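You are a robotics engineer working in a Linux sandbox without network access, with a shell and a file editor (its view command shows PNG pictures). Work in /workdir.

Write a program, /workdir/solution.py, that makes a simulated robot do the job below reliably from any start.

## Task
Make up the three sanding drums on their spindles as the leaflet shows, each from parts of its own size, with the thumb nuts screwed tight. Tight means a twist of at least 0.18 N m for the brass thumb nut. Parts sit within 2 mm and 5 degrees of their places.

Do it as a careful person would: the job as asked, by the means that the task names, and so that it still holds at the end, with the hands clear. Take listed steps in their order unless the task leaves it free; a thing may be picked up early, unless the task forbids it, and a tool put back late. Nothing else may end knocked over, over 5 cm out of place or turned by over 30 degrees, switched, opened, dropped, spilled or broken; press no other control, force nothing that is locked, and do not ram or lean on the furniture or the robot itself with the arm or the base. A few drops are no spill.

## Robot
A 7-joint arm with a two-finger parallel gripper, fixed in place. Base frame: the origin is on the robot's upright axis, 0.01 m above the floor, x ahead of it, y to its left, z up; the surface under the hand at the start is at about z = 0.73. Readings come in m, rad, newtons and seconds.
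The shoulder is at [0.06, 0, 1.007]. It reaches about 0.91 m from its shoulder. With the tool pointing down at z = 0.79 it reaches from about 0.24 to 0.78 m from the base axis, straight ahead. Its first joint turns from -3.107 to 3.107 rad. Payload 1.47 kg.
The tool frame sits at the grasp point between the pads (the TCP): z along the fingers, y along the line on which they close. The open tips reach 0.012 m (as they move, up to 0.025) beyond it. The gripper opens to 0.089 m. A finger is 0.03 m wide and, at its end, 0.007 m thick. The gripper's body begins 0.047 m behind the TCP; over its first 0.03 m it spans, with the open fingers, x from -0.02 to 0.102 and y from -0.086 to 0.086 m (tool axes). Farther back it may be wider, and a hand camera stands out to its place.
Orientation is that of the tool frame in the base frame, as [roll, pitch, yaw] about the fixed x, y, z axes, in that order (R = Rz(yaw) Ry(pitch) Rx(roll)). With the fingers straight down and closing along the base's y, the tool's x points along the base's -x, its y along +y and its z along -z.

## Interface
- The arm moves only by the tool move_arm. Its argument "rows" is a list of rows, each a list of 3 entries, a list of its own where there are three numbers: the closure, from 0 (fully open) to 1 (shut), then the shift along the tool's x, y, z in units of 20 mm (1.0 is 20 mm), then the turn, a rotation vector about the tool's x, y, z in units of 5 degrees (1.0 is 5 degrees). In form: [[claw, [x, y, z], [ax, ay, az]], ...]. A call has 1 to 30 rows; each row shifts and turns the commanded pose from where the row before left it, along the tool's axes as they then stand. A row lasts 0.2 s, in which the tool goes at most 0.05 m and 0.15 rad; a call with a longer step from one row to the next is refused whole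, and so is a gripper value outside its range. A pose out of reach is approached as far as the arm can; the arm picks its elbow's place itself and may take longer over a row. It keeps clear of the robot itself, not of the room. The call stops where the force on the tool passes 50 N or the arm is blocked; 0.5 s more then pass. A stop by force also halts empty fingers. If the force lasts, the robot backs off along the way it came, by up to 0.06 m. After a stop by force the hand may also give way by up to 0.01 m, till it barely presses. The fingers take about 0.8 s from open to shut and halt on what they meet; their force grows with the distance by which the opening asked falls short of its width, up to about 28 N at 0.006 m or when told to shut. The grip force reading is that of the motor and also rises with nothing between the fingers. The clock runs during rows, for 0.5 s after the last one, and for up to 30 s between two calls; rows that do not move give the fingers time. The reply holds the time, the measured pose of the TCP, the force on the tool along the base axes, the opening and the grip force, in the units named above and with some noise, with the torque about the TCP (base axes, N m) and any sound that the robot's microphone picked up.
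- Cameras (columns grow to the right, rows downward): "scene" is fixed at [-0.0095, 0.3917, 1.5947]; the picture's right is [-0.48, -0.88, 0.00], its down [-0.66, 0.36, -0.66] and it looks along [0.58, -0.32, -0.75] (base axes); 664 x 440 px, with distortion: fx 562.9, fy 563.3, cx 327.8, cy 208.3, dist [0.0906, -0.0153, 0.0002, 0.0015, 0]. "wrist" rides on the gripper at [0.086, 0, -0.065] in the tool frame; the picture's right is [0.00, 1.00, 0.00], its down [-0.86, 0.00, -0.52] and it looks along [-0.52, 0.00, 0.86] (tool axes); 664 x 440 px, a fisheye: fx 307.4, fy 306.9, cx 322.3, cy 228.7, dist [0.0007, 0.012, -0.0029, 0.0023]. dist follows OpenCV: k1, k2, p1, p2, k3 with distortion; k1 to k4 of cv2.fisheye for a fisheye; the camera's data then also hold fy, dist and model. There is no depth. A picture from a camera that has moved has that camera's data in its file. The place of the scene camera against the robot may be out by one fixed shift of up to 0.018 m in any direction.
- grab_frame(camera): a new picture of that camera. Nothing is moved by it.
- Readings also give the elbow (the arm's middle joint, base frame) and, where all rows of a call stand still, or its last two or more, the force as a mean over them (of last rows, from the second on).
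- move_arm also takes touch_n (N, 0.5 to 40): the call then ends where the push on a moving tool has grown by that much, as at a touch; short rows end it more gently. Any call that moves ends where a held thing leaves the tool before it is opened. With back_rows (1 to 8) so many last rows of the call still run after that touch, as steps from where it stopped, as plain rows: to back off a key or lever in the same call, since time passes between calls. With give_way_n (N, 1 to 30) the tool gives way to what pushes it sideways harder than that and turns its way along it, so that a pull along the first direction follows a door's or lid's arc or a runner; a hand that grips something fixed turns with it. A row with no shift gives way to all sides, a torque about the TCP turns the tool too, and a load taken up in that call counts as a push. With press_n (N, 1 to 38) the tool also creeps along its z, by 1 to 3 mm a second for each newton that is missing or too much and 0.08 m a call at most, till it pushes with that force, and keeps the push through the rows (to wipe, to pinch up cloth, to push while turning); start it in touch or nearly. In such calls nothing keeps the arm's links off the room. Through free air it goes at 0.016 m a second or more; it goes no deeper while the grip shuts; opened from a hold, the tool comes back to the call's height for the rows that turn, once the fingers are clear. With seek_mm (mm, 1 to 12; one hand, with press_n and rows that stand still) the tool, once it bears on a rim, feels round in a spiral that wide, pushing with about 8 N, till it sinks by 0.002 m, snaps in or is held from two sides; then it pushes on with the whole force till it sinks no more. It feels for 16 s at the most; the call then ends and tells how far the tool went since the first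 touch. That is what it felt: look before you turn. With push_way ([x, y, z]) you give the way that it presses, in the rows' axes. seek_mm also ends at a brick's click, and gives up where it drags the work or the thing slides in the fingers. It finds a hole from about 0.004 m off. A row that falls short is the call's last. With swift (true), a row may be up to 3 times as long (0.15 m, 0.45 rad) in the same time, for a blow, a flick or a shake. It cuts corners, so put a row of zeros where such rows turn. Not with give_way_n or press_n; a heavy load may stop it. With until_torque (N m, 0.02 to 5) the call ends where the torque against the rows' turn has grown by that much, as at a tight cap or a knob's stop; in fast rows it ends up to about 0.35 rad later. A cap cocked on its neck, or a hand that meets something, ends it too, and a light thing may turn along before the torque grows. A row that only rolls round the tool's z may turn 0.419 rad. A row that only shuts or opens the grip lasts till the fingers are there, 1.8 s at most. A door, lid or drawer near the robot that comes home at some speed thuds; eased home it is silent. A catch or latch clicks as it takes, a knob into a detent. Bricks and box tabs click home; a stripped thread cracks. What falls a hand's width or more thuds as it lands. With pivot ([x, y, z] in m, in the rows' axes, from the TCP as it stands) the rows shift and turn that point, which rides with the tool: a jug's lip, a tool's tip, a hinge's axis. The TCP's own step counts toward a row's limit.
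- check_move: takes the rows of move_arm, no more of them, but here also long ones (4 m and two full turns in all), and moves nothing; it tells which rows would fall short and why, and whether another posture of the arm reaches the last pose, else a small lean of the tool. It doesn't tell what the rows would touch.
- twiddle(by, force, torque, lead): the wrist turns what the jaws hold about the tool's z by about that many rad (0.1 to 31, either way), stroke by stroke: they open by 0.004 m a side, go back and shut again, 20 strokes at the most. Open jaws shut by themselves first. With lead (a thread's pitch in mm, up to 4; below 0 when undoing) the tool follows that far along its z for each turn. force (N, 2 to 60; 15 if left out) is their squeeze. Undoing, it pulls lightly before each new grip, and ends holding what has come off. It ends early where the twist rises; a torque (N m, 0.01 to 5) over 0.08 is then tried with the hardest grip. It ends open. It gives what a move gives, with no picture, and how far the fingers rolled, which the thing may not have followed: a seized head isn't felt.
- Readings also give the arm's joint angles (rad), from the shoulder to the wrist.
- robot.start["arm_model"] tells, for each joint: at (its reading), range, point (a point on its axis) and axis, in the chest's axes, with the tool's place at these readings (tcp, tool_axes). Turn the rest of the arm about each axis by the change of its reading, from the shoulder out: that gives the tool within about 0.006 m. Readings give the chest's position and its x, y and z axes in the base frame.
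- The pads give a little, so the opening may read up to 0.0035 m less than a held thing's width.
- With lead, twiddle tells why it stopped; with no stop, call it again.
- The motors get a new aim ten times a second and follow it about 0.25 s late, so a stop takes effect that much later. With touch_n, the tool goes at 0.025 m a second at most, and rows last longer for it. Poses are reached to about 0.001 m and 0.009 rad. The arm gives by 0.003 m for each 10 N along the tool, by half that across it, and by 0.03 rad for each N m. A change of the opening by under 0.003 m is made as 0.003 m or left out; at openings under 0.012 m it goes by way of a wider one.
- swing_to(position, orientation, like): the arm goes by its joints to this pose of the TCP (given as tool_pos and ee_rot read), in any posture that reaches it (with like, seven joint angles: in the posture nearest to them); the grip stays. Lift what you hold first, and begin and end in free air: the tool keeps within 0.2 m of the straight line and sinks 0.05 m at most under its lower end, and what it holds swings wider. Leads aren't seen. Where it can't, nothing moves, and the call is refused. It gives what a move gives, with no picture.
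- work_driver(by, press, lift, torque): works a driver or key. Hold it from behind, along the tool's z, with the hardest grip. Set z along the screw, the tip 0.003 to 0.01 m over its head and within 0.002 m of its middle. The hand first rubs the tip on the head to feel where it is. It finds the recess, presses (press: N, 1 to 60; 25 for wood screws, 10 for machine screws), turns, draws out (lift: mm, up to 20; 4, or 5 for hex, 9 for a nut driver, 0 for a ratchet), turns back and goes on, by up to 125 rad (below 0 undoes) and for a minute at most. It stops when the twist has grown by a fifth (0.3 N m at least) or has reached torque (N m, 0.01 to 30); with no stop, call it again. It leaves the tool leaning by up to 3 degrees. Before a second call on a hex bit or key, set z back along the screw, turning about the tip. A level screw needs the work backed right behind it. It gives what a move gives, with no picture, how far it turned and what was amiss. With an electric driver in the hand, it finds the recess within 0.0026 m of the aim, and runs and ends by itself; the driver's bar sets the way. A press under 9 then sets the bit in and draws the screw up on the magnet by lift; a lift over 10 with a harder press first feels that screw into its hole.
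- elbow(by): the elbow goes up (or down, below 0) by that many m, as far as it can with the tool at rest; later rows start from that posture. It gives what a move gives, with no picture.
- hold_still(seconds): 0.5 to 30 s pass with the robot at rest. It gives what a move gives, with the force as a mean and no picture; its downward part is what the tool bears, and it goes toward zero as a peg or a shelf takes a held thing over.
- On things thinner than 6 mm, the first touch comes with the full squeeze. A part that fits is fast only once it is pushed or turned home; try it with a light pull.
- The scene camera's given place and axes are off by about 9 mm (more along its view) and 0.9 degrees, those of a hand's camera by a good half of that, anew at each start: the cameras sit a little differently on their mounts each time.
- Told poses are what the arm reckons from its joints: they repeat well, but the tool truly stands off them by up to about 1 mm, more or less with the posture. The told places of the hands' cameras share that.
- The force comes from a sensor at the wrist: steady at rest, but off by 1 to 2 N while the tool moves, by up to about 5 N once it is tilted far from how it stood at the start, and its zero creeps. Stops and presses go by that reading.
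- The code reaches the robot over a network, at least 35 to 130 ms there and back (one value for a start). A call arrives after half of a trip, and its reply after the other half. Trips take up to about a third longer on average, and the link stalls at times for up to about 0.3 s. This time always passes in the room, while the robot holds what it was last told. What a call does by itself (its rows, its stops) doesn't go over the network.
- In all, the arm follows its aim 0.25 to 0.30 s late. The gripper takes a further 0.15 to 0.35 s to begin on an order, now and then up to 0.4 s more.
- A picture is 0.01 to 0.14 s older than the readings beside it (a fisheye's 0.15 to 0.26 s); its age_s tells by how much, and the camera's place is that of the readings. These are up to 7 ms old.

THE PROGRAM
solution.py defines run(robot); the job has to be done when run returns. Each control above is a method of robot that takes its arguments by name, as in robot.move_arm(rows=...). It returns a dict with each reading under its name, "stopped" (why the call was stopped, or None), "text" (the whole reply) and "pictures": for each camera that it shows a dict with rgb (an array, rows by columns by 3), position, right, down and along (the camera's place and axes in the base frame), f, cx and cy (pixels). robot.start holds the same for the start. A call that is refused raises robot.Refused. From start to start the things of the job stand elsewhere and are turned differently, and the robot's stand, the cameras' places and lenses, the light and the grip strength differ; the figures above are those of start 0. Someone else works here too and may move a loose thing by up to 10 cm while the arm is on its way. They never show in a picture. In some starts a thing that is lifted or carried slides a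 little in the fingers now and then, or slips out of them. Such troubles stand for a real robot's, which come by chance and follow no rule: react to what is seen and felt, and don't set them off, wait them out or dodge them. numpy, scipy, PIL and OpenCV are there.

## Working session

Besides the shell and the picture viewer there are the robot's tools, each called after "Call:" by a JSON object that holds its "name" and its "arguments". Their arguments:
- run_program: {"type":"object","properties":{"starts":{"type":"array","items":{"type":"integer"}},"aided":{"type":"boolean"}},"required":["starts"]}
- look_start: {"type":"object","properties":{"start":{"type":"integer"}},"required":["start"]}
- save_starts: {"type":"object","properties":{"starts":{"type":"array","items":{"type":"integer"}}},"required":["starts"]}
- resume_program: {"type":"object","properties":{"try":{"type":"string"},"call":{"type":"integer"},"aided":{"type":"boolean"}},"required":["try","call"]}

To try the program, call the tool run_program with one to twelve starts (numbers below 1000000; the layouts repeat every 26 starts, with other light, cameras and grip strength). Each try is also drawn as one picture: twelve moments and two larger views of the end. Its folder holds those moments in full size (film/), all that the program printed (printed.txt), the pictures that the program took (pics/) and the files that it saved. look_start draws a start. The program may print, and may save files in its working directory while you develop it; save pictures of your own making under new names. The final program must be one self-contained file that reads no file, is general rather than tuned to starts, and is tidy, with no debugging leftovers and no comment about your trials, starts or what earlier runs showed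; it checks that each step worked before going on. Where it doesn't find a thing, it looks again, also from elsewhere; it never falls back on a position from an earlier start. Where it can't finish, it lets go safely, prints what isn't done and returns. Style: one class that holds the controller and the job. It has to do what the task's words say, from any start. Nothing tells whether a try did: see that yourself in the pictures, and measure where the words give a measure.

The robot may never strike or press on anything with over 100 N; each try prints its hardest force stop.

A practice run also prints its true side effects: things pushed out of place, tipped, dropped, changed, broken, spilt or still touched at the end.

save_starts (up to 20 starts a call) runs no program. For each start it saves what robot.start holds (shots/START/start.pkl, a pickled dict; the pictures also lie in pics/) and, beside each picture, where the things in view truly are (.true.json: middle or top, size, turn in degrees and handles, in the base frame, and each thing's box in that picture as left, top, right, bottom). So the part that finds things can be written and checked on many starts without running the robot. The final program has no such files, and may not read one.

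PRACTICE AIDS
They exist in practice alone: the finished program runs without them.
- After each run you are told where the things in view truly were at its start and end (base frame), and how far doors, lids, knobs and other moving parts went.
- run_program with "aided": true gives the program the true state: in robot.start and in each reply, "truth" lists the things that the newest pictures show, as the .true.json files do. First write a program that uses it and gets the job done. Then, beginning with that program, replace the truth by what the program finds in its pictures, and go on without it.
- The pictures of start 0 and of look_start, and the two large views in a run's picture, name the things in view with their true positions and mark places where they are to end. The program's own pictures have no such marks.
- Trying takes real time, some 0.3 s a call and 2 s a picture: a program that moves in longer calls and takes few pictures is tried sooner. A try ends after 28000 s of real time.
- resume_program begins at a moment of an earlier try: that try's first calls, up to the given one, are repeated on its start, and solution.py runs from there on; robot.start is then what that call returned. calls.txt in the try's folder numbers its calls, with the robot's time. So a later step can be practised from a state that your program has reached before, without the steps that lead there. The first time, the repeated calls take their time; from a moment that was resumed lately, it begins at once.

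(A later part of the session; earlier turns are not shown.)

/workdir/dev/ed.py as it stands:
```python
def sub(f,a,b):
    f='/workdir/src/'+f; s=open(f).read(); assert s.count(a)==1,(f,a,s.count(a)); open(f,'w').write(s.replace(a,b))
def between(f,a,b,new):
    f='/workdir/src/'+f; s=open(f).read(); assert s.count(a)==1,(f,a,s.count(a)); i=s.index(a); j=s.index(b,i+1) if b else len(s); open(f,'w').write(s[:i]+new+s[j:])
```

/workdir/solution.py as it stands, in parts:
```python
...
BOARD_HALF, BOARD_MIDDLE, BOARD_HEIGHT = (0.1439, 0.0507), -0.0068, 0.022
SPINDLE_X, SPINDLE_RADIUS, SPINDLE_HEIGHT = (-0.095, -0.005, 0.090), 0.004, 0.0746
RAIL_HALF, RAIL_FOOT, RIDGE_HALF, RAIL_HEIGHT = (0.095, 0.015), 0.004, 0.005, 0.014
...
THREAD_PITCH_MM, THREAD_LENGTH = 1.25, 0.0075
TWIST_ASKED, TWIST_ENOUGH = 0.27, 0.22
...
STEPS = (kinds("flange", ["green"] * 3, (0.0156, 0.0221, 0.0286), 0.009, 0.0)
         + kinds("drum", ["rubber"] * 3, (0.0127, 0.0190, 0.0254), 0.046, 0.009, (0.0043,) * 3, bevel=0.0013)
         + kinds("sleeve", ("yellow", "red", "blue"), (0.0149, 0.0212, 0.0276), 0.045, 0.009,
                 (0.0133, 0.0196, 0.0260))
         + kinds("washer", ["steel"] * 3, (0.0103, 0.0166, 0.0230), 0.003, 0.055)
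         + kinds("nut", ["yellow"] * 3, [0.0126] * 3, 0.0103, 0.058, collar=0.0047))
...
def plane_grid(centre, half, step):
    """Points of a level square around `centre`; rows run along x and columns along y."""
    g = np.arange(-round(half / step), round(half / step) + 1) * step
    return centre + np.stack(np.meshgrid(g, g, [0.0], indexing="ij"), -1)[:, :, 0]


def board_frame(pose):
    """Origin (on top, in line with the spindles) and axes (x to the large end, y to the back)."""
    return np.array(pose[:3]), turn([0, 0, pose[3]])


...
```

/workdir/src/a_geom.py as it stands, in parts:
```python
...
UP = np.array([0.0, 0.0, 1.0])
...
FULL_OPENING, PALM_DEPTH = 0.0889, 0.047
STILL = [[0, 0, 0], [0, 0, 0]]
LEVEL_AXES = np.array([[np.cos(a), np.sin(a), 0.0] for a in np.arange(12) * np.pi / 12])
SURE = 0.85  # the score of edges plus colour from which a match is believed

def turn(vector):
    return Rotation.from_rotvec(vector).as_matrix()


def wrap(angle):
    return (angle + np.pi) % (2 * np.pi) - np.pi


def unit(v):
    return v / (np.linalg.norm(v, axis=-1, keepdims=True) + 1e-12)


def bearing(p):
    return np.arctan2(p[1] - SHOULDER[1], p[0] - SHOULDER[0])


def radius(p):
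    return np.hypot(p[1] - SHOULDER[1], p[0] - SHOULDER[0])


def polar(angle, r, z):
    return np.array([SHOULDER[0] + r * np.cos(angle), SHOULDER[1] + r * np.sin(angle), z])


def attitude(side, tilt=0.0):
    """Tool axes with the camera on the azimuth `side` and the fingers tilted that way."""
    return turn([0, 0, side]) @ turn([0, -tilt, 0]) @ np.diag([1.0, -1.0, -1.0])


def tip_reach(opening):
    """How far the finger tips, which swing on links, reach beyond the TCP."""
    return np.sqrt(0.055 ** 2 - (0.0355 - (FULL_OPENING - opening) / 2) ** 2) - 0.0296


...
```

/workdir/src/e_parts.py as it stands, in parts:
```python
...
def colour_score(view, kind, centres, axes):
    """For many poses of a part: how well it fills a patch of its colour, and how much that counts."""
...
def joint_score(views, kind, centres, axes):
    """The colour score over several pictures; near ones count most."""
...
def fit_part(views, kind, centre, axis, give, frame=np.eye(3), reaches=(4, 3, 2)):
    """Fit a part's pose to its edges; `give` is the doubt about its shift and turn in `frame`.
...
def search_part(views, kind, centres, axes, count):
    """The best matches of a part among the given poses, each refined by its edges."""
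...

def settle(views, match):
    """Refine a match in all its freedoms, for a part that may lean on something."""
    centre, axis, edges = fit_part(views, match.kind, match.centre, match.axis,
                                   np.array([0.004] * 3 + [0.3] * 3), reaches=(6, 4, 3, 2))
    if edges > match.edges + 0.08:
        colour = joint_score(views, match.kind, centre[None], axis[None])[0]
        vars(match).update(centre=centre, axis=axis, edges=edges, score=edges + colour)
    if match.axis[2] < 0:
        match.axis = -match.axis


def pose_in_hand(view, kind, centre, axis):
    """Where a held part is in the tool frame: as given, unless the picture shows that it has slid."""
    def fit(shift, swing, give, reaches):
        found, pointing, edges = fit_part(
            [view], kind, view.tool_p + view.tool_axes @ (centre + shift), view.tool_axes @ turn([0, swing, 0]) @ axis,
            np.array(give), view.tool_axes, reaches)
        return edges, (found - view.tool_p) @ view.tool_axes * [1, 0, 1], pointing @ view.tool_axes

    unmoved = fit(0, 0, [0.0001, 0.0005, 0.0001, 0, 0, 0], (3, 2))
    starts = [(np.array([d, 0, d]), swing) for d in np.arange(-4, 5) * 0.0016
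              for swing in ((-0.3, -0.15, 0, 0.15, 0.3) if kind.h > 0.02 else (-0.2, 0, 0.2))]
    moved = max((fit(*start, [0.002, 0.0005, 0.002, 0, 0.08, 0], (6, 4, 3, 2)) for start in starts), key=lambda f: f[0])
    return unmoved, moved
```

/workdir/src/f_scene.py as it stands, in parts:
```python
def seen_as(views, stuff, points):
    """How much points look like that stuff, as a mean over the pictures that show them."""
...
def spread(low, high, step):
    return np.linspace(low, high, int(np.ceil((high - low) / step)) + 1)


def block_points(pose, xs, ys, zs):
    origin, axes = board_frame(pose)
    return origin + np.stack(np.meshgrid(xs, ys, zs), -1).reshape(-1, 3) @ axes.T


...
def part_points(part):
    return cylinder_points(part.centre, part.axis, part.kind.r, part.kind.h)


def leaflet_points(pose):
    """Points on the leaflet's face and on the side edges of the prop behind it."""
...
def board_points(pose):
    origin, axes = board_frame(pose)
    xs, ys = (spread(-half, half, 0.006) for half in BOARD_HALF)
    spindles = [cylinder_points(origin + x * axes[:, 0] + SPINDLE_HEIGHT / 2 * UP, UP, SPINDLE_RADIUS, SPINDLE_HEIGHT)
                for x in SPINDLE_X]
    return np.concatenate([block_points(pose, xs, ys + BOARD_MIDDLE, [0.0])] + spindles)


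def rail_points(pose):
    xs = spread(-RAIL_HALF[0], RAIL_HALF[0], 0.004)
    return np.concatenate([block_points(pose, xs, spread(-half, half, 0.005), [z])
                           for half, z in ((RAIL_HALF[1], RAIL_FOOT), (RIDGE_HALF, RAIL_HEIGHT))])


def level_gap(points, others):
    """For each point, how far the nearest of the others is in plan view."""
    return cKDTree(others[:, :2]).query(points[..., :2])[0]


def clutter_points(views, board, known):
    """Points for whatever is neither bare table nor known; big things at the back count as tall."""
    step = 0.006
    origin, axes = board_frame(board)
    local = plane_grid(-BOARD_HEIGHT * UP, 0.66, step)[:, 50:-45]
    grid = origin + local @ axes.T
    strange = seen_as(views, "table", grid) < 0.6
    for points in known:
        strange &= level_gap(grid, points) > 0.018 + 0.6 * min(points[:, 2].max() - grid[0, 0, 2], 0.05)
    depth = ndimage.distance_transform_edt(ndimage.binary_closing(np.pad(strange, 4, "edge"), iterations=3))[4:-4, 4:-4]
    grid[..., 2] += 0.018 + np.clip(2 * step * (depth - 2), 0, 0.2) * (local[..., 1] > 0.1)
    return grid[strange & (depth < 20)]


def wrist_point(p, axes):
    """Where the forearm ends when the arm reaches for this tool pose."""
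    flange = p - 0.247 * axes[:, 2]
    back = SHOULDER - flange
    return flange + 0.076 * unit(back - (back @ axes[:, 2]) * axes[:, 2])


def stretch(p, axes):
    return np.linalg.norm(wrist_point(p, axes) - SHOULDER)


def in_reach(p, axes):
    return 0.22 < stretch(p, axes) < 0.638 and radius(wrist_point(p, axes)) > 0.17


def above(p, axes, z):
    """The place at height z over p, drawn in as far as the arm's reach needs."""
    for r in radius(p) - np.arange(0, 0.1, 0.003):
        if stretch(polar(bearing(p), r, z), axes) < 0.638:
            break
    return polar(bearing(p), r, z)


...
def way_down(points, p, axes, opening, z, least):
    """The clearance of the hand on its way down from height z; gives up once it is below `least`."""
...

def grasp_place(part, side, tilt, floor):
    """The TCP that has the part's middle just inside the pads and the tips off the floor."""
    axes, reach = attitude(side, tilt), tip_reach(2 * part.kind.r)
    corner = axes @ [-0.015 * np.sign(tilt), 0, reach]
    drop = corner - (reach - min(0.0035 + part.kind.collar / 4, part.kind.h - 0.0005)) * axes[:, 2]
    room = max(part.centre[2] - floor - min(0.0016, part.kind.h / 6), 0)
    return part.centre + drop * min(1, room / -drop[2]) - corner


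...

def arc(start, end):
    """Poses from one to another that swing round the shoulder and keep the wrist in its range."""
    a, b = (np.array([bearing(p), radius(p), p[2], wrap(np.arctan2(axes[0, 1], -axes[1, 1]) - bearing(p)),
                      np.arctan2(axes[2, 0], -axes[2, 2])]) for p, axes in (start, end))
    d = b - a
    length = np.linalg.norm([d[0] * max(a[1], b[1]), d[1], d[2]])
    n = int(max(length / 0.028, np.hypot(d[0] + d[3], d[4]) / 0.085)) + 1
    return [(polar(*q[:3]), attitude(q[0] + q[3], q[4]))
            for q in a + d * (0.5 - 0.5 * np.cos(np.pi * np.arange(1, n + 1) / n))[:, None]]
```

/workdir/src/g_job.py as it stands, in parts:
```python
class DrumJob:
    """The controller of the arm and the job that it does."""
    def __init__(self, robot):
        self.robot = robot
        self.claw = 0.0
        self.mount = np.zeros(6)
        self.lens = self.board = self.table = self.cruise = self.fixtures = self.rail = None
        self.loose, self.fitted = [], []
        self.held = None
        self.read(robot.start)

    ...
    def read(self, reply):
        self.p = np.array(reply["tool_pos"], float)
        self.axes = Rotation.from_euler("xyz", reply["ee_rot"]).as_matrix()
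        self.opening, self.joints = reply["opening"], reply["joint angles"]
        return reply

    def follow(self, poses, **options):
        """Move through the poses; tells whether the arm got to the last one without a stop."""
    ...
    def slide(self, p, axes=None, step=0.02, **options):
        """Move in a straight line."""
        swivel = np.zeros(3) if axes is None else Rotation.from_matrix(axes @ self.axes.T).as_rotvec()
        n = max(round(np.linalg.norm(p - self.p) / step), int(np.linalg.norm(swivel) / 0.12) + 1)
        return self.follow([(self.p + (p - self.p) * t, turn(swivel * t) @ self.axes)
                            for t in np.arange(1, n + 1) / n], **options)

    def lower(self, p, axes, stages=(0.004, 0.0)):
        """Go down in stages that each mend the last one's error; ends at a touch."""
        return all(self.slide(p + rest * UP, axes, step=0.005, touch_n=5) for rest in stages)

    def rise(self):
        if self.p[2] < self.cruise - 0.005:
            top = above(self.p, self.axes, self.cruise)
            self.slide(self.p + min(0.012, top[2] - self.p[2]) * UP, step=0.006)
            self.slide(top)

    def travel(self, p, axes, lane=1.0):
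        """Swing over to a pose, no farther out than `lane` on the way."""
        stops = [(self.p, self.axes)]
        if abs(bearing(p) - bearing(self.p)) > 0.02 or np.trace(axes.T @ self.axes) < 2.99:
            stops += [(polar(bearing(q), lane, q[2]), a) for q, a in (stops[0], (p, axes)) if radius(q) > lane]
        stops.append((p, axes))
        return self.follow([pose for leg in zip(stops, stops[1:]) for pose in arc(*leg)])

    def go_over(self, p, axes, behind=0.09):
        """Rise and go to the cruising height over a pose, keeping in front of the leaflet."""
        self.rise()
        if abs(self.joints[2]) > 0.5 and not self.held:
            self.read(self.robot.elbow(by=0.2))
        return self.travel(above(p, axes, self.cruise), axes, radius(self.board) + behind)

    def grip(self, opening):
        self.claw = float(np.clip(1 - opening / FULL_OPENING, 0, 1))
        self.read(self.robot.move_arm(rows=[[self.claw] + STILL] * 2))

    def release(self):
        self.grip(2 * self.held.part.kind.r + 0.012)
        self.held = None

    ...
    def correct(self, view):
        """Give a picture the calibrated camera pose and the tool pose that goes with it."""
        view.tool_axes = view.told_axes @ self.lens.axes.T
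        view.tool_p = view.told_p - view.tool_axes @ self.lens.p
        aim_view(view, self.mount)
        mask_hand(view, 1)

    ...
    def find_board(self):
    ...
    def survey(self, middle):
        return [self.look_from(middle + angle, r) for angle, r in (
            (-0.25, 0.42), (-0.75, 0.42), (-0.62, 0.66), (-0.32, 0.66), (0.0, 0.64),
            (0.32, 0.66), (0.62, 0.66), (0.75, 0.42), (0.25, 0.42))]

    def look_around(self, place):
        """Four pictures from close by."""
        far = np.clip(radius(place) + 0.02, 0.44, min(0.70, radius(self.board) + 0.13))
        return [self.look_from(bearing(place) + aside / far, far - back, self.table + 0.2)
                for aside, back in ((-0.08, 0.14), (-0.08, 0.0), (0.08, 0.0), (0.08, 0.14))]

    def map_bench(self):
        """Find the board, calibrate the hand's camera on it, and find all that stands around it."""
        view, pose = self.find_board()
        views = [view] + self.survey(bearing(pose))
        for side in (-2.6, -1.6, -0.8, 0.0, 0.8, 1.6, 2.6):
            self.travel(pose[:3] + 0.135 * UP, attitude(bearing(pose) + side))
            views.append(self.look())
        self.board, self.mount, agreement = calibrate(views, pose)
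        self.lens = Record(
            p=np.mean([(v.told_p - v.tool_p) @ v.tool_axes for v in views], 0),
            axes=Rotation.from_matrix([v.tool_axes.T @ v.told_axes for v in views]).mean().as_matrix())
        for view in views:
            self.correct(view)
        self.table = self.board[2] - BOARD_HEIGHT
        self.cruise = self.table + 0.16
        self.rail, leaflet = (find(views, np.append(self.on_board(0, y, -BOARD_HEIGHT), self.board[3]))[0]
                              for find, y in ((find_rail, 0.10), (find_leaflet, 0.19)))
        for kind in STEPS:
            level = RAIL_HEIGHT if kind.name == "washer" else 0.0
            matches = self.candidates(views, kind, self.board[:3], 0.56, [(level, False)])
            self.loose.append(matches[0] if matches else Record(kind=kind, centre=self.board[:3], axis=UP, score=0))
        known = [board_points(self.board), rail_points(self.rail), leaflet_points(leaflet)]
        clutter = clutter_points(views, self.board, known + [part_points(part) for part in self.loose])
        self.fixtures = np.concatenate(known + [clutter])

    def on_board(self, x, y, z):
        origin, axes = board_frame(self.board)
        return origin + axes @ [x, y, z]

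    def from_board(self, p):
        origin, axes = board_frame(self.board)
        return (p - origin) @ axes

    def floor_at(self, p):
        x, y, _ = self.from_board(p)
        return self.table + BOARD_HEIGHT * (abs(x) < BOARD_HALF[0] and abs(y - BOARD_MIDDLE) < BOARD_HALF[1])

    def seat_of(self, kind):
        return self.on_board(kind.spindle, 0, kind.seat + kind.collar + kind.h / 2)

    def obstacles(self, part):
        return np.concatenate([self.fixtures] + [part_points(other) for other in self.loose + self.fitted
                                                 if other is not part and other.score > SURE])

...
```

```bash
cd /workdir && cp -r src /tmp/src_v1 && python3 - <<'EOF'
exec(open('/workdir/dev/ed.py').read())
sub('e_parts.py','''    return unmoved, moved
''','''    return (moved if moved[0] > unmoved[0] + 0.33 else unmoved)[1:]
''')
sub('a_geom.py','SURE = 0.85','SURE = 1.05')
between('f_scene.py','def clutter_points(','def wrist_point(','''def apart(points, thing):
    """Which points lie beyond the patch of table that a thing hides or shades."""
    return level_gap(points, thing) > 0.018 + 0.6 * min(np.ptp(thing[:, 2]), 0.05)


def clutter_points(views, board, known):
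    """Points for whatever is neither bare table nor known; big things at the back count as tall."""
    step = 0.006
    origin, axes = board_frame(board)
    local = plane_grid(-BOARD_HEIGHT * UP, 0.66, step)[:, 50:-45]
    grid = origin + local @ axes.T
    strange = np.all([seen_as(views, "table", grid) < 0.6] + [apart(grid, thing) for thing in known], 0)
    filled = ndimage.binary_closing(np.pad(strange, 4, "edge"), iterations=3)
    depth = step * ndimage.distance_transform_edt(filled)[4:-4, 4:-4]
    grid[..., 2] += 0.018 + np.clip(2 * depth - 0.024, 0, 0.2) * (local[..., 1] > 0.1)
    return grid[strange & (depth < 0.12)]


''')
between('f_scene.py','def grasp_place(','def arc(','''def lowest_tip(axes, opening):
    """From the TCP to the lowest point of the finger tips."""
    return axes @ [-0.015 * np.sign(axes[2, 0].round(2)), 0, tip_reach(opening)]


def grasp_place(part, axes, width, floor):
    """The TCP that has the part's middle just inside the pads and the tips off the floor."""
    corner = lowest_tip(axes, width)
    drop = corner - (tip_reach(width) - min(0.0035 + part.kind.collar / 4, part.kind.h - 0.0005)) * axes[:, 2]
    room = max(part.centre[2] - floor - min(0.0016, part.kind.h / 6), 0)
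    return part.centre + drop * min(1, room / -drop[2]) - corner


def grasp_choices(part):
    """Groups of (side, tilt, lean, width), the handiest first; tilting on by `lean` stands the part up."""
    kind, slant = part.kind, np.arccos(np.clip(part.axis[2], -1, 1))
    tilts = np.radians([0, 15, -15, 25, -28, 35, 43, 50, 57])
    heading = np.arctan2(part.axis[1], part.axis[0])
    if np.sin(slant) < 0.06:
        ways = [(bearing(part.centre) + side, np.pi / 2 * (slant > 1)) for side in np.radians(range(-150, 151, 10))]
    else:
        ways = [(heading, slant), (heading + np.pi, -slant)] + [(heading + np.pi, np.pi - slant)] * (not kind.collar)
    for tilt in tilts:
        yield [(side, tilt, lean, 2 * kind.r) for side, lean in ways if lean and -0.5 < tilt + lean < 1.12]
    for tilt in tilts:
        yield [(side, tilt, 0.0, 2 * kind.r) for side, _ in ways]
        if abs(part.axis[2]) < 0.25:
            yield [(heading + side, tilt, 0.0, kind.h + kind.collar) for side in (-np.pi / 2, np.pi / 2)]


def plan_grasp(part, points, floor, z, failed=()):
    """The handiest grasp that keeps clear of the points, else the one with the most room."""
    points = points[(points[:, 2] > floor + 0.001) & (np.linalg.norm(points - part.centre, axis=1) < 0.45)]
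    tall = np.ptp(part_points(part)[:, 2]) > 0.02
    shifts = [(0.008, 0, 0), (0.004, 0, 0)] + [(0.004, 0, 0.008)] * (part.kind.h * abs(part.axis[2]) > 0.03)
    best = None
    for choices in grasp_choices(part):
        for margin, aside, higher in shifts + [(0.004, aside, 0) for aside in (0.005, -0.005, 0.01, -0.01)]:
            for side, tilt, lean, width in choices:
                axes, swivel = attitude(side, tilt), abs(wrap(side - bearing(part.centre)))
                middle = grasp_place(part, axes, width, floor)
                p = middle + turn([0, 0, side]) @ [aside, 0, higher]
                if (swivel > 2.7 or not (in_reach(middle, axes) and in_reach(p, axes)) or aside and tilt and not tall
                        or any(np.trace(axes.T @ tried) > 2.85 for tried in failed)):
                    continue
                least = best.merit + 0.001 * swivel if best else -1
                gap = way_down(points, p, axes, width + 2 * margin, z, least)
                if gap > least:
                    best = Record(p=p, axes=axes, width=width, opening=width + 2 * margin, tilt=tilt, lean=lean, gap=gap,
                                  merit=gap - 0.001 * swivel, square=not (tilt or aside) and part.axis[2] > 0.998)
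            if best and best.gap > 0.003:
                return best
    return best


def at_rest(kind, spot, axis):
    """How a part comes to rest on a spot if it is let go there with its axis pointing so."""
    if abs(axis[2]) < 0.7:
        return Record(kind=kind, centre=spot + kind.r * UP, axis=unit(axis * [1, 1, 0]))
    if axis[2] < 0 and kind.collar:
        return Record(kind=kind, centre=spot + kind.h / 2 * UP, axis=-UP)
    return Record(kind=kind, centre=spot + (kind.collar + kind.h / 2) * UP, axis=UP)


''')
between('g_job.py','    def map_bench(','    def on_board(','''    def map_bench(self):
        """Find the board, calibrate the hand's camera on it, and find all that stands around it."""
        view, pose = self.find_board()
        views = [view] + self.survey(bearing(pose))
        for side in (-2.6, -1.6, -0.8, 0.0, 0.8, 1.6, 2.6):
            self.travel(pose[:3] + 0.135 * UP, attitude(bearing(pose) + side))
            views.append(self.look())
        self.board, self.mount, agreement = calibrate(views, pose)
        if agreement < 0.4:
            return False
        self.lens = Record(
            p=np.mean([(v.told_p - v.tool_p) @ v.tool_axes for v in views], 0),
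            axes=Rotation.from_matrix([v.tool_axes.T @ v.told_axes for v in views]).mean().as_matrix())
        for view in views:
            self.correct(view)
        self.table = self.board[2] - BOARD_HEIGHT
        self.cruise = self.table + 0.16
        rail, leaflet = (find(views, np.append(self.on_board(0, y, -BOARD_HEIGHT), self.board[3]))[0]
                         for find, y in ((find_rail, 0.10), (find_leaflet, 0.19)))
        self.fixtures = [board_points(self.board), rail_points(rail), leaflet_points(leaflet)]
        for kind in STEPS:
            matches = self.candidates(views, kind, self.board[:3], 0.56, [RAIL_HEIGHT * (kind.name == "washer")], [UP])
            self.loose.append(matches[0] if matches else Record(kind=kind, centre=self.board[:3], axis=UP, score=0))
        for part in self.loose:
            if part.score < SURE:
                self.search(part)
        self.clutter = clutter_points(views, self.board, self.fixtures + [part_points(part) for part in self.loose])
        return True

''')
between('g_job.py','    def obstacles(','','''    def known_besides(self, *kinds):
        return [part for part in self.loose + self.fitted
                if part.score >= SURE and not any(part.kind is kind for kind in kinds)]

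    def obstacles(self, part, *ignored):
        parts = self.known_besides(part.kind, *[other.kind for other in ignored])
        clutter = self.clutter if self.held else self.clutter[apart(self.clutter, part_points(part))]
        return np.concatenate(self.fixtures + [clutter] + [part_points(other) for other in parts])

    def candidates(self, views, kind, middle, half, levels, postures):
        """Matches for a kind of part, best first, that are not some other known part."""
        grid = plane_grid(np.append(middle[:2], self.table), half, 0.004).reshape(-1, 3)
        grid = grid[np.abs(self.from_board(grid)[:, 1]) < 0.38]
        matches = []
        for rest in (at_rest(kind, grid + level * UP, axis) for level in levels for axis in postures):
            matches += search_part(views, kind, rest.centre, rest.axis[None] if rest.axis[2] else LEVEL_AXES, 5)
        alike = [other for other in self.known_besides(kind) if other.kind.stuff == kind.stuff]
        return sorted((m for m in matches if all(np.linalg.norm(m.centre - o.centre) > o.kind.r for o in alike)),
                      key=lambda m: -m.score)

    def search(self, part):
        """Look for a part that is not where it was thought to be: close by, then all over the bench."""
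        kind, places, part.score = part.kind, [part.centre], 0
        levels = [0.0, RAIL_HEIGHT, BOARD_HEIGHT]
        postures = [UP] + [LEVEL_AXES[0]] * (kind.h > 0.005) + [-UP] * bool(kind.collar)
        self.rise()
        self.grip(FULL_OPENING)
        for sweep in (None, 0.0, 0.12):
            if sweep is not None:
                views = self.survey(bearing(self.board) + sweep)
                places = [m.centre for m in self.candidates(views, kind, self.board[:3], 0.6, levels, postures)[:3]]
            for place in places:
                views = self.look_around(place)
                matches = [settle(views, m) for m in self.candidates(views, kind, place, 0.2, levels, postures)[:4]]
                best = max(matches + [part], key=lambda m: m.score)
                if best.score >= SURE:
                    vars(part).update(vars(best))
                    return True
            levels = [0.0, 0.006, RAIL_HEIGHT, *np.arange(BOARD_HEIGHT, 0.1, 0.009)]
        return False

    def missing_near(self, view, part):
        """The loose parts around this one that the picture should show and does not."""
        missing = []
        for other in self.loose:
            if other is not part and other.score >= SURE and np.linalg.norm(other.centre - part.centre) < 0.2:
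                (colour,), (weight,) = colour_score(view, other.kind, other.centre[None], other.axis[None])
                if weight > 0.9 and colour < 0.08 and other.kind.name != "washer":
                    missing.append(other)
        return missing

    # Taking and setting down

    def holding(self):
        return -0.0036 < self.opening - self.held.width < 0.002

    def pick(self, part, grasp):
        """From over a part, go down and take it up; tells whether it came along."""
        planned = part.centre
        gap = grasp.p[2] + lowest_tip(grasp.axes, grasp.opening)[2] - part_points(part)[:, 2].max()
        if not (self.lower(grasp.p, grasp.axes, [0.013 - gap]) and confirm(self.look(), part)):
            return False
        target = grasp.p + part.centre - planned
        self.lower(target, grasp.axes, (0.007, 0.0035, 0.0))
        if np.linalg.norm(self.p - target) > 0.0025 + part.kind.h / 10:
            return False
        self.grip(grasp.width - (0.005 if part.kind.name == "sleeve" else 0.008))
        view = self.look()
        self.held = Record(part=part, width=grasp.width, axis=part.axis @ view.tool_axes,
                           centre=(part.centre - view.tool_p) @ view.tool_axes * [1, 0, 1])
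        if self.holding() and self.rise() and self.holding():
            return True
        self.release()
        return False

    def free_spot(self, tilt, away_from):
        """A hand pose that lays the held part on bare table, where it can be taken in a better way."""
        kind, points = self.held.part.kind, self.obstacles(self.held.part)
        spots = block_points(self.board, spread(-0.39, 0.39, 0.015), spread(-0.21, 0.09, 0.015), [-BOARD_HEIGHT])
        room = level_gap(spots, points) - max(kind.r, kind.h / 2)
        merit = np.minimum(room, 0.045) - 0.05 * np.abs(np.linalg.norm((spots - self.p)[:, :2], axis=1) - away_from)
        for spot in spots[[k for k in np.argsort(-merit) if room[k] > 0.015 and 0.36 < radius(spots[k]) < 0.68]]:
            for swivel in (0.0, 0.5, -0.5, 1.0, -1.0, 1.5, -1.5):
                axes = attitude(bearing(spot) + swivel, tilt)
                rest = at_rest(kind, spot, axes @ self.held.axis)
                p = rest.centre - axes @ self.held.centre
                p[2] = max(p[2], self.table - lowest_tip(axes, self.opening)[2])
                if in_reach(p, axes) and stretch(p, axes) > 0.3 and way_down(
                        points, p, axes, self.opening + 0.014, self.cruise, 0.01) > 0.01:
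                    again = plan_grasp(rest, points, self.table, self.cruise)
                    if again and again.gap > 0.006 and (again.square or again.lean):
                        return p, axes
        raise RuntimeError("there is no free place to set a part down")

    def set_down(self, tilt, away_from=0.0):
        part = self.held.part
        p, axes = self.free_spot(tilt, away_from)
        if self.go_over(p, axes) and self.lower(p, axes, [0.01]):
            self.slide(p - 0.012 * UP, axes, step=0.0022, touch_n=3)
        spot = np.append((self.p + self.axes @ self.held.centre)[:2], self.table)
        vars(part).update(vars(at_rest(part.kind, spot, self.axes @ self.held.axis)), score=SURE * self.holding())
        self.release()

    def fetch(self, part, failed, clearing=False):
        """Tells whether the part is now held square in the upright hand; else it is a step nearer to that."""
        if part.score < SURE and not self.search(part):
            raise RuntimeError(f"the {part.kind.size} {part.kind.name} was not found")

        def plan(*ignored):
            return plan_grasp(part, self.obstacles(part, *ignored), self.floor_at(part.centre), self.cruise,
                              [axes for place, axes in failed if np.linalg.norm(place - part.centre) < 0.005])

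        grasp = plan()
        if not clearing and (not grasp or grasp.gap < 0.001):
            for other in sorted(self.loose, key=lambda o: np.linalg.norm(o.centre - part.centre))[1:4]:
                freed = plan(other)
                if freed and freed.gap > 0.002:
                    return self.fetch(other, failed, clearing=True)
        if not grasp:
            raise RuntimeError(f"the hand cannot get at the {part.kind.size} {part.kind.name}")
        planned = part.centre
        self.go_over(grasp.p, grasp.axes)
        self.grip(grasp.opening)
        view = self.look()
        for other in self.missing_near(view, part):
            if not any(other is checked for checked in self.rechecked):
                self.rechecked.append(other)
                self.search(other)
                return False
        there = confirm(view, part)
        grasp.p = grasp.p + part.centre - planned
        if not (there and self.pick(part, grasp)):
            failed.append((planned, grasp.axes))
            part.score = 0
        elif clearing or not grasp.square:
            self.set_down(grasp.tilt + grasp.lean, 0.25 * clearing)
        return self.held is not None

    # Fitting

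    def push_down(self, target, axes):
        """Lower the held part to the target; where it bears on a rim, feel for the hole."""
        firm = 5 if self.held.part.kind.name == "sleeve" else 8
        for force, seek in ((4, 0), (firm, 0), (firm, 0), (firm, 4)):
            if seek:
                self.read(self.robot.move_arm(rows=[[self.claw] + STILL] * 10, press_n=firm, seek_mm=seek))
                target = np.append(self.p[:2], target[2])
            self.slide(target, axes, step=0.0022, touch_n=force)
            if not self.holding() or self.p[2] < target[2] + 0.007:
                return True
        return False

    def thread_on(self, kind):
        """Carry the held part to its spindle and lower it there; tells whether it is ready to be let go."""
        axes, held = self.work_attitude(), self.held
        tip = self.on_board(kind.spindle, 0, SPINDLE_HEIGHT + kind.collar + kind.h / 2)
        x, y, _ = self.from_board(self.p)
        lane = 0.09 if y > 0.04 and abs(x) < 0.2 else -0.11
        if not (self.go_over(tip - axes @ held.centre, axes, lane)
                and self.lower(tip - axes @ held.centre, axes, (0.014, 0.010))):
            return False
        held.centre, held.axis = pose_in_hand(self.look(), kind, held.centre, held.axis)
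        if abs(held.axis[0]) > 0.09:
            return False
        entry = tip - axes @ held.centre
        target = entry + (kind.seat + THREAD_LENGTH * (kind.name == "nut") - SPINDLE_HEIGHT - 0.003) * UP
        target[2] = max(target[2], self.board[2] + 0.0015 + max(SPINDLE_HEIGHT - PALM_DEPTH,
                                                                kind.seat + tip_reach(self.opening)))
        self.lower(entry, axes, (0.006, 0.003))
        return self.holding() and self.push_down(target, axes)

    def work_attitude(self):
        """At the spindles the hand stands aslant to their row, clear of the neighbours."""
        return attitude(self.board[3] + 0.75 * np.pi)

    def twirl(self, kind, by, torque):
        """Turn the nut on a spindle, open the hand and unwind the wrist; tells why the turning stopped."""
        place = self.on_board(kind.spindle, 0, kind.seat + 0.007 + tip_reach(2 * kind.r))
        self.lower(place, attitude(np.arctan2(self.axes[1, 0], self.axes[0, 0])), (0.007, 0.0035, 0.0))
        reply = self.read(self.robot.twiddle(by=by, force=30, torque=torque, lead=np.sign(by) * THREAD_PITCH_MM))
        self.grip(2 * kind.r + 0.014)
        self.follow([(self.p, self.axes @ turn([0, 0, (-1.0 - self.joints[6]) * k / 28])) for k in range(1, 29)])
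        return reply["stopped"] or ""

    def tighten(self, kind):
        """Run the nut down until the wrist has twice felt the twist; asks for less where the grip keeps slipping."""
        proofs = 0
        for call in range(14):
            torque = max(TWIST_ASKED - 0.015 * max(call - 3, 0), TWIST_ENOUGH)
            why = self.twirl(kind, 19 if call < 3 and not proofs else 6, torque)
            felt = re.search(r"about ([\\d.]+) N m", why)
            proofs += bool("torque asked for" in why or felt and float(felt[1]) >= TWIST_ENOUGH)
            if proofs == 2:
                break
        return proofs > 0

    def seated(self, kind):
        """Whether a picture from over the spindle, from one side or another, shows the part at its place."""
        seat = self.seat_of(kind)
        for swivel in (0.0, -np.pi / 2):
            self.go_over(seat, turn([0, 0, swivel]) @ self.work_attitude())
            part = Record(kind=kind, centre=seat, axis=UP)
            if confirm(self.look(), part) and np.linalg.norm(part.centre - seat) < 0.0022:
                return True
        return False

    def fit(self, part):
        """Bring one part to its place, starting over from wherever a failed attempt leaves it."""
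        kind, failed, self.rechecked = part.kind, [], []
        for _ in range(20):
            if not self.fetch(part, failed):
                continue
            on = self.thread_on(kind)
            if not on and self.holding():
                self.set_down(0.0)
                continue
            self.release()
            part.centre, part.score = self.p, 0
            tight = kind.name != "nut" or on and self.tighten(kind)
            if self.seated(kind) and tight:
                self.loose = [other for other in self.loose if other is not part]
                self.fitted.append(Record(kind=kind, centre=self.seat_of(kind), axis=UP, score=SURE))
                return
        raise RuntimeError(f"the {kind.size} {kind.name} could not be fitted")

    def stand_clear(self):
        """Put down whatever is still held, and draw the hand back from the work."""
        if self.held:
            self.slide(np.append(self.p[:2], self.table), step=0.004, touch_n=3)
            self.release()
        if self.cruise:
            self.rise()
            self.travel(polar(bearing(self.p), 0.42, 1.05), attitude(bearing(self.p)), radius(self.board))

    def run(self):
        try:
            if not (self.map_bench() or self.map_bench()):
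                raise RuntimeError("the board could not be measured")
            for part in list(self.loose):
                self.fit(part)
        except (RuntimeError, self.robot.Refused) as trouble:
            left = ", ".join(f"{kind.size} {kind.name}" for kind in STEPS[len(self.fitted):])
            print(f"Stopped: {trouble}. Not done: {left}.")
        self.stand_clear()


def run(robot):
    DrumJob(robot).run()
''')
sub('g_job.py','''        self.lens = self.board = self.table = self.cruise = self.fixtures = self.rail = None
        self.loose, self.fitted = [], []
''','''        self.lens = self.board = self.table = self.cruise = self.fixtures = self.clutter = None
        self.loose, self.fitted, self.rechecked = [], [], []
''')
between('g_job.py','    def rise(','    def travel(','''    def rise(self):
        if self.p[2] > self.cruise - 0.005:
            return True
        top = above(self.p, self.axes, self.cruise)
        return self.slide(self.p + min(0.012, top[2] - self.p[2]) * UP, step=0.006) and self.slide(top)

''')
sub('g_job.py','''        self.rise()
        if abs(self.joints[2])''','''        if not self.rise():
            return False
        if abs(self.joints[2])''')
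sub('g_job.py','self.grip(2 * self.held.part.kind.r + 0.012)','self.grip(self.held.width + 0.012)')
between('e_parts.py','def settle(','def pose_in_hand(','''def settle(views, match):
    """Refine a match in all its freedoms, for a part that may lean on something."""
    kind = match.kind
    centre, axis, edges = fit_part(views, kind, match.centre, match.axis,
                                   np.array([0.004] * 3 + [0.3] * 3), reaches=(6, 4, 3, 2))
    if edges < match.edges + 0.08:
        return match
    return Record(kind=kind, centre=centre, axis=-axis if axis[2] < 0 and not kind.collar else axis, edges=edges,
                  score=edges + joint_score(views, kind, centre[None], axis[None])[0] - 0.08)


def confirm(view, part):
    """Whether a picture shows the part close to where it should be; if so, refines its place."""
    give = np.array([0.003, 0.003, 0, 0, 0, 0.1])
    centre, axis, edges = max((fit_part([view], part.kind, part.centre, part.axis, give, reaches=reaches)
                               for reaches in ((3, 2, 2), (7, 4, 3, 2))), key=lambda fit: fit[2])
    colour = colour_score(view, part.kind, centre[None], axis[None])[0][0]
    there = edges > 0.6 or edges > 0.35 and edges + colour > 0.75
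    if there:
        part.centre, part.axis = centre, axis
    return there


''')
EOF
cat > dev/spy.py <<'EOF'


# ---- development only ----
import pickle, time, sys
np.set_printoptions(precision=4,suppress=True,linewidth=220)
LOG=[]; EVENTS=[]
def _nm(k): return k.size[0].upper()+k.name
def _mm(v): return np.round(np.asarray(v)*1000,1)
def note(*a):
    s=' '.join(str(x) for x in a); EVENTS.append(s); print('!!',s)
def true_of(truth,kind,near):
    T=[t for t in truth or [] if (kind.name if kind.name!='drum' else 'rubber') in t['name'] and (kind.name=='nut' or kind.size in t['name'])]
    if not T: return None
    t=dict(min(T,key=lambda t:np.linalg.norm(t['centre']-near))); t['centre']=t['centre']+UP*kind.collar/2*np.cos(np.radians(t['tilt'])); return t
class Tap:
    def __init__(s,r): s.r=r; s.n=0; s.truth=None; s.start=r.start; s.Refused=r.Refused; s.tw=0
    def __getattr__(s,name):
        f=getattr(s.r,name)
        def g(**k):
            s.n+=1; o=f(**k)
            if name=='grab_frame': s.truth=o.get('truth')
            elif name!='check_move': s.last=o
            if name=='twiddle': s.tw+=1; print('   twiddle',s.n,k['torque'],o['fingers rolled'],o['strokes'],o['stopped'],o['joint angles'])
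            elif o.get('stopped'):
                touch='changed by as much' in o['stopped']
                print('   stop',s.n,name,'touch' if touch else o['stopped'],o['tool_pos'],o['force'],o['opening'])
                if not touch: EVENTS.append(f"{s.n} {o['stopped'][15:50]}")
            for l in o['text'].split('\n'):
                if l.startswith(('sound','heard','seek','felt')): note(s.n,l)
            return o
        return g
_plan=plan_grasp; _cal=calibrate; _confirm=confirm; _pih=pose_in_hand
def calibrate(v,p):
    o=_cal(v,p); print('calibrate',o)
    if o[2]<0.65: note('calibration',o[2])
    return o
def plan_grasp(part,*a):
    t=time.process_time(); g=_plan(part,*a)
    if sys._getframe(1).f_code.co_name!='plan': return g
    if g: print(' plan',_nm(part.kind),part.centre,part.axis,'r %.3f side %.0f tilt %.0f lean %.0f gap %.1f width %.0f margin %.0f square %s stretch %.3f cpu %.1f'%(radius(part.centre),np.degrees(wrap(np.arctan2(g.axes[0,1],-g.axes[1,1])-bearing(part.centre))),np.degrees(g.tilt),np.degrees(g.lean),g.gap*1000,g.width*1000,(g.opening-g.width)*500,g.square,stretch(g.p,g.axes),time.process_time()-t))
    if not g or g.gap<0.003: note('tight',_nm(part.kind),g and round(g.gap*1000,1))
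    return g
def confirm(view,part):
    c0,a0=part.centre.copy(),part.axis.copy(); who=sys._getframe(1).f_code.co_name
    ok=_confirm(view,part)
    c,ax,e=fit_part([view],part.kind,part.centre,part.axis,np.array([0.003,0.003,0,0,0,0.1]),reaches=(3,2,2)); col=colour_score(view,part.kind,c[None],ax[None])
    t=true_of(view.truth,part.kind,c); view.asks.append((who,part.kind,c0,a0,ok))
    print('  confirm',who,_nm(part.kind),'view',view.index,'call',view.call,ok,'edges %.2f colour %.2f'%(e,col[0][0]),'shift',_mm(c-c0)[:2],'err',t and _mm(c-t['centre']))
    if not ok: note('unconfirmed',who,_nm(part.kind),'v',view.index,'e %.2f c %.2f'%(e,col[0][0]),t and round(np.linalg.norm(c-t['centre'])*1000))
    return ok
def pose_in_hand(view,kind,c,a):
    c1,a1=_pih(view,kind,c,a)
    if np.linalg.norm(c1-c)>0.0008 or abs(a1[0]-a[0])>0.01: note('slide seen',_nm(kind),_mm(c1-c),'%.0f deg'%np.degrees(a1[0]),'v',view.index)
    return c1,a1
class Spy(DrumJob):
    def look(s):
        v=DrumJob.look(s); v.index=len(LOG); v.call=s.robot.n; v.truth=s.robot.truth; v.tag=sys._getframe(1).f_code.co_name; v.asks=[]
        v.held=None
        if s.held:
            h=s.held; v.held=(h.part.kind,h.centre.copy(),h.axis.copy()); c=v.tool_p+v.tool_axes@h.centre; t=true_of(v.truth,h.part.kind,c)
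            if t:
                d=(t['centre']-c)@v.tool_axes; print('  in hand: true-believed',_mm(d),t['tilt'],'view',v.index)
                if np.linalg.norm(d)>0.002 or 1<t['tilt']<179: note('slipped',_nm(h.part.kind),_mm(d),t['tilt'],'v',v.index)
        d={k:x for k,x in vars(v).items() if k not in('tone','light','maps','clear','rgb')}; d['png']=cv2.imencode('.png',v.rgb)[1]
        d['state']=pickle.dumps((s.loose,s.fitted))
        LOG.append(d); return v
    def map_bench(s):
        o=DrumJob.map_bench(s)
        for m in s.loose:
            print(_nm(m.kind),m.centre,'%.2f %.2f'%(getattr(m,'edges',0),m.score))
            if m.score<1.25: note('weak',_nm(m.kind),round(m.score,2))
        s.first=[Record(**vars(m)) for m in s.loose]; return o
    def travel(s,p,axes,*a):
        o=DrumJob.travel(s,p,axes,*a); ang=np.degrees(Rotation.from_matrix(axes.T@s.axes).magnitude())
        if o and (np.linalg.norm(s.p-p)>0.005 or ang>2): note('off target',s.robot.n,_mm(s.p-p),round(ang,1),s.joints)
        return o
    def search(s,part,*a):
        c0=part.centre.copy(); n=len(LOG); call=s.robot.n; t0=time.process_time()
        o=DrumJob.search(s,part,*a); t=true_of(sum([d['truth'] or [] for d in LOG[-4:]],[]),part.kind,part.centre)
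        note('search',_nm(part.kind),o,'call',call,'v',n,'+',len(LOG)-n,'moved',round(np.linalg.norm((part.centre-c0)[:2])*1000),'at',np.round(_mm(s.from_board(part.centre))),'tilt %.0f score %.2f'%(np.degrees(np.arccos(np.clip(part.axis[2],-1,1))),part.score),'err',t and (round(float(np.linalg.norm(part.centre-t['centre']))*1000,1),t['tilt']),'cpu %.0f'%(time.process_time()-t0)); return o
    def thread_on(s,kind):
        o=DrumJob.thread_on(s,kind); print('  thread_on',_nm(kind),o,'call',s.robot.n,_mm(s.p+s.axes@s.held.centre-s.seat_of(kind)),s.robot.last['gripper_force'])
        if not o: note('not threaded',_nm(kind),s.robot.n)
        return o
    def pick(s,part,g):
        o=DrumJob.pick(s,part,g); print('  pick',_nm(part.kind),o,'call',s.robot.n,s.joints,s.opening)
        if not o: note('pick failed',_nm(part.kind),s.robot.n)
        return o
    def set_down(s,tilt,*a):
        t0=time.process_time(); part=s.held.part; DrumJob.set_down(s,tilt,*a); print('  set down',_nm(part.kind),'call',s.robot.n,np.degrees(tilt).round(),s.from_board(part.centre),part.axis,s.joints,'cpu %.1f'%(time.process_time()-t0))
JOB=Spy
def run(robot):
    j=JOB(Tap(robot))
    try: j.run()
    finally:
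        pickle.dump(({k:v for k,v in vars(j).items() if k!='robot'},LOG),open('log.pkl','wb'))
        print(' '*2000); print('\n'.join(EVENTS)[-1000:]); print('fitted',len(j.fitted),'twiddles',j.robot.tw,'cpu %.0f'%time.process_time())
EOF
cat > dev/exp3.py <<'EOF'

class Flip(Spy):
    def run(s):
        s.map_bench()
        nut=s.loose[12]; nut.axis=-UP      # pretend that it is upside down
        for k in range(2):
            s.fetch(nut,[]); s.rise(); s.grip(FULL_OPENING); s.look_around(nut.centre); note('nut',len(LOG),nut.centre,nut.axis,true_of(s.robot.truth,nut.kind,nut.centre))
        s.stand_clear()
JOB=Flip
EOF
cat src/*.py dev/spy.py dev/exp3.py > solution.py; python3 -c "import solution"
```

```text
(no output)
```

Call:
{"name": "run_program", "arguments": {"starts": [10], "aided": true}}

```text
start 10: the program crashed; ended at 84 s after 56 calls; force stops 0; side effects: none; picture: runs/014_start10/film.png
truly, at the start (base frame, m): small flange middle [0.735, -0.002, 0.74], turned -161.0 degrees; small rubber drum middle [0.614, 0.186, 0.759], turned -62.0 degrees; small sanding sleeve middle [0.694, -0.159, 0.758], turned 129.0 degrees; small washer middle [0.7, -0.006, 0.751], turned -83.0 degrees; medium flange middle [0.548, 0.247, 0.74], turned 102.0 degrees; medium rubber drum middle [0.376, 0.172, 0.759], turned 90.0 degrees; medium sanding sleeve middle [0.874, -0.268, 0.758], turned -14.0 degrees; medium washer middle [0.708, -0.071, 0.751], turned -83.0 degrees; large flange middle [0.635, 0.357, 0.74], turned -74.0 degrees; large rubber drum middle [0.775, 0.283, 0.759], turned 148.0 degrees; large sanding sleeve middle [0.702, -0.252, 0.758], turned 112.0 degrees; large washer middle [0.692, 0.063, 0.751], turned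 -83.0 degrees; brass thumb nut middle [0.422, -0.111, 0.743], turned -3.0 degrees; brass thumb nut middle [0.481, -0.064, 0.743], turned 73.0 degrees; brass thumb nut middle [0.486, -0.154, 0.743], turned 135.0 degrees; steel spacer middle [0.475, 0.421, 0.743], turned -83.0 degrees
truly, at the end (base frame, m): small flange middle [0.735, -0.002, 0.74], turned -161.0 degrees; small rubber drum middle [0.614, 0.186, 0.759], turned -62.0 degrees; small sanding sleeve middle [0.694, -0.159, 0.758], turned 129.0 degrees; small washer middle [0.7, -0.006, 0.751], turned -83.0 degrees; medium flange middle [0.548, 0.247, 0.74], turned 102.0 degrees; medium rubber drum middle [0.376, 0.172, 0.759], turned 90.0 degrees; medium sanding sleeve middle [0.874, -0.268, 0.758], turned -14.0 degrees; medium washer middle [0.708, -0.071, 0.751], turned -83.0 degrees; large flange middle [0.635, 0.357, 0.74], turned -74.0 degrees; large rubber drum middle [0.775, 0.283, 0.759], turned 148.0 degrees; large sanding sleeve middle [0.702, -0.252, 0.758], turned 112.0 degrees; large washer middle [0.692, 0.063, 0.751], turned -83.0 degrees; brass thumb nut middle [0.422, -0.111, 0.743], turned -3.0 degrees; brass thumb nut middle [0.481, -0.064, 0.743], turned 73.0 degrees; brass thumb nut middle [0.486, -0.154, 0.743], turned 135.0 degrees; sanding drum leaflet middle [0.885, -0.003, 0.869], turned -81.0 degrees
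                                                                                                                                                                                                                                                                                                                                                                                                                                                                                                                                                                                                                                                                                                                                                                                                                                                                                                                                                                                                                                                                                                                                                                             
weak Msleeve 1.13
fitted 0 twiddles 0 cpu 9
Traceback (most recent call last):
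  File "solution.py", line 1252, in run
    try: j.run()
         ~~~~~^^
  File "solution.py", line 1262, in run
    s.fetch(nut,[]); s.rise(); s.grip(FULL_OPENING); s.look_around(nut.centre); note('nut',len(LOG),nut.centre,nut.axis,true_of(s.robot.truth,nut.kind,nut.centre))
    ~~~~~~~^^^^^^^^
  File "solution.py", line 1023, in fetch
    grasp = plan()
  File "solution.py", line 1020, in plan
    return plan_grasp(part, self.obstacles(part, *ignored), self.floor_at(part.centre), self.cruise,
  File "solution.py", line 1196, in plan_grasp
    t=time.process_time(); g=_plan(part,*a)
                             ~~~~~^^^^^^^^^
  File "solution.py", line 704, in plan_grasp
    shifts = [(0.008, 0, 0), (0.004, 0, 0)] + [(0.004, 0, 0.008)] * (part.kind.h * abs(part.axis[2]) > 0.03)
                                              ~~~~~~~~~~~~~~~~~~~~^~~~~~~~~~~~~~~~~~~~~~~~~~~~~~~~~~~~~~~~~~
TypeError: can't multiply sequence by non-int of type 'numpy.bool'
```

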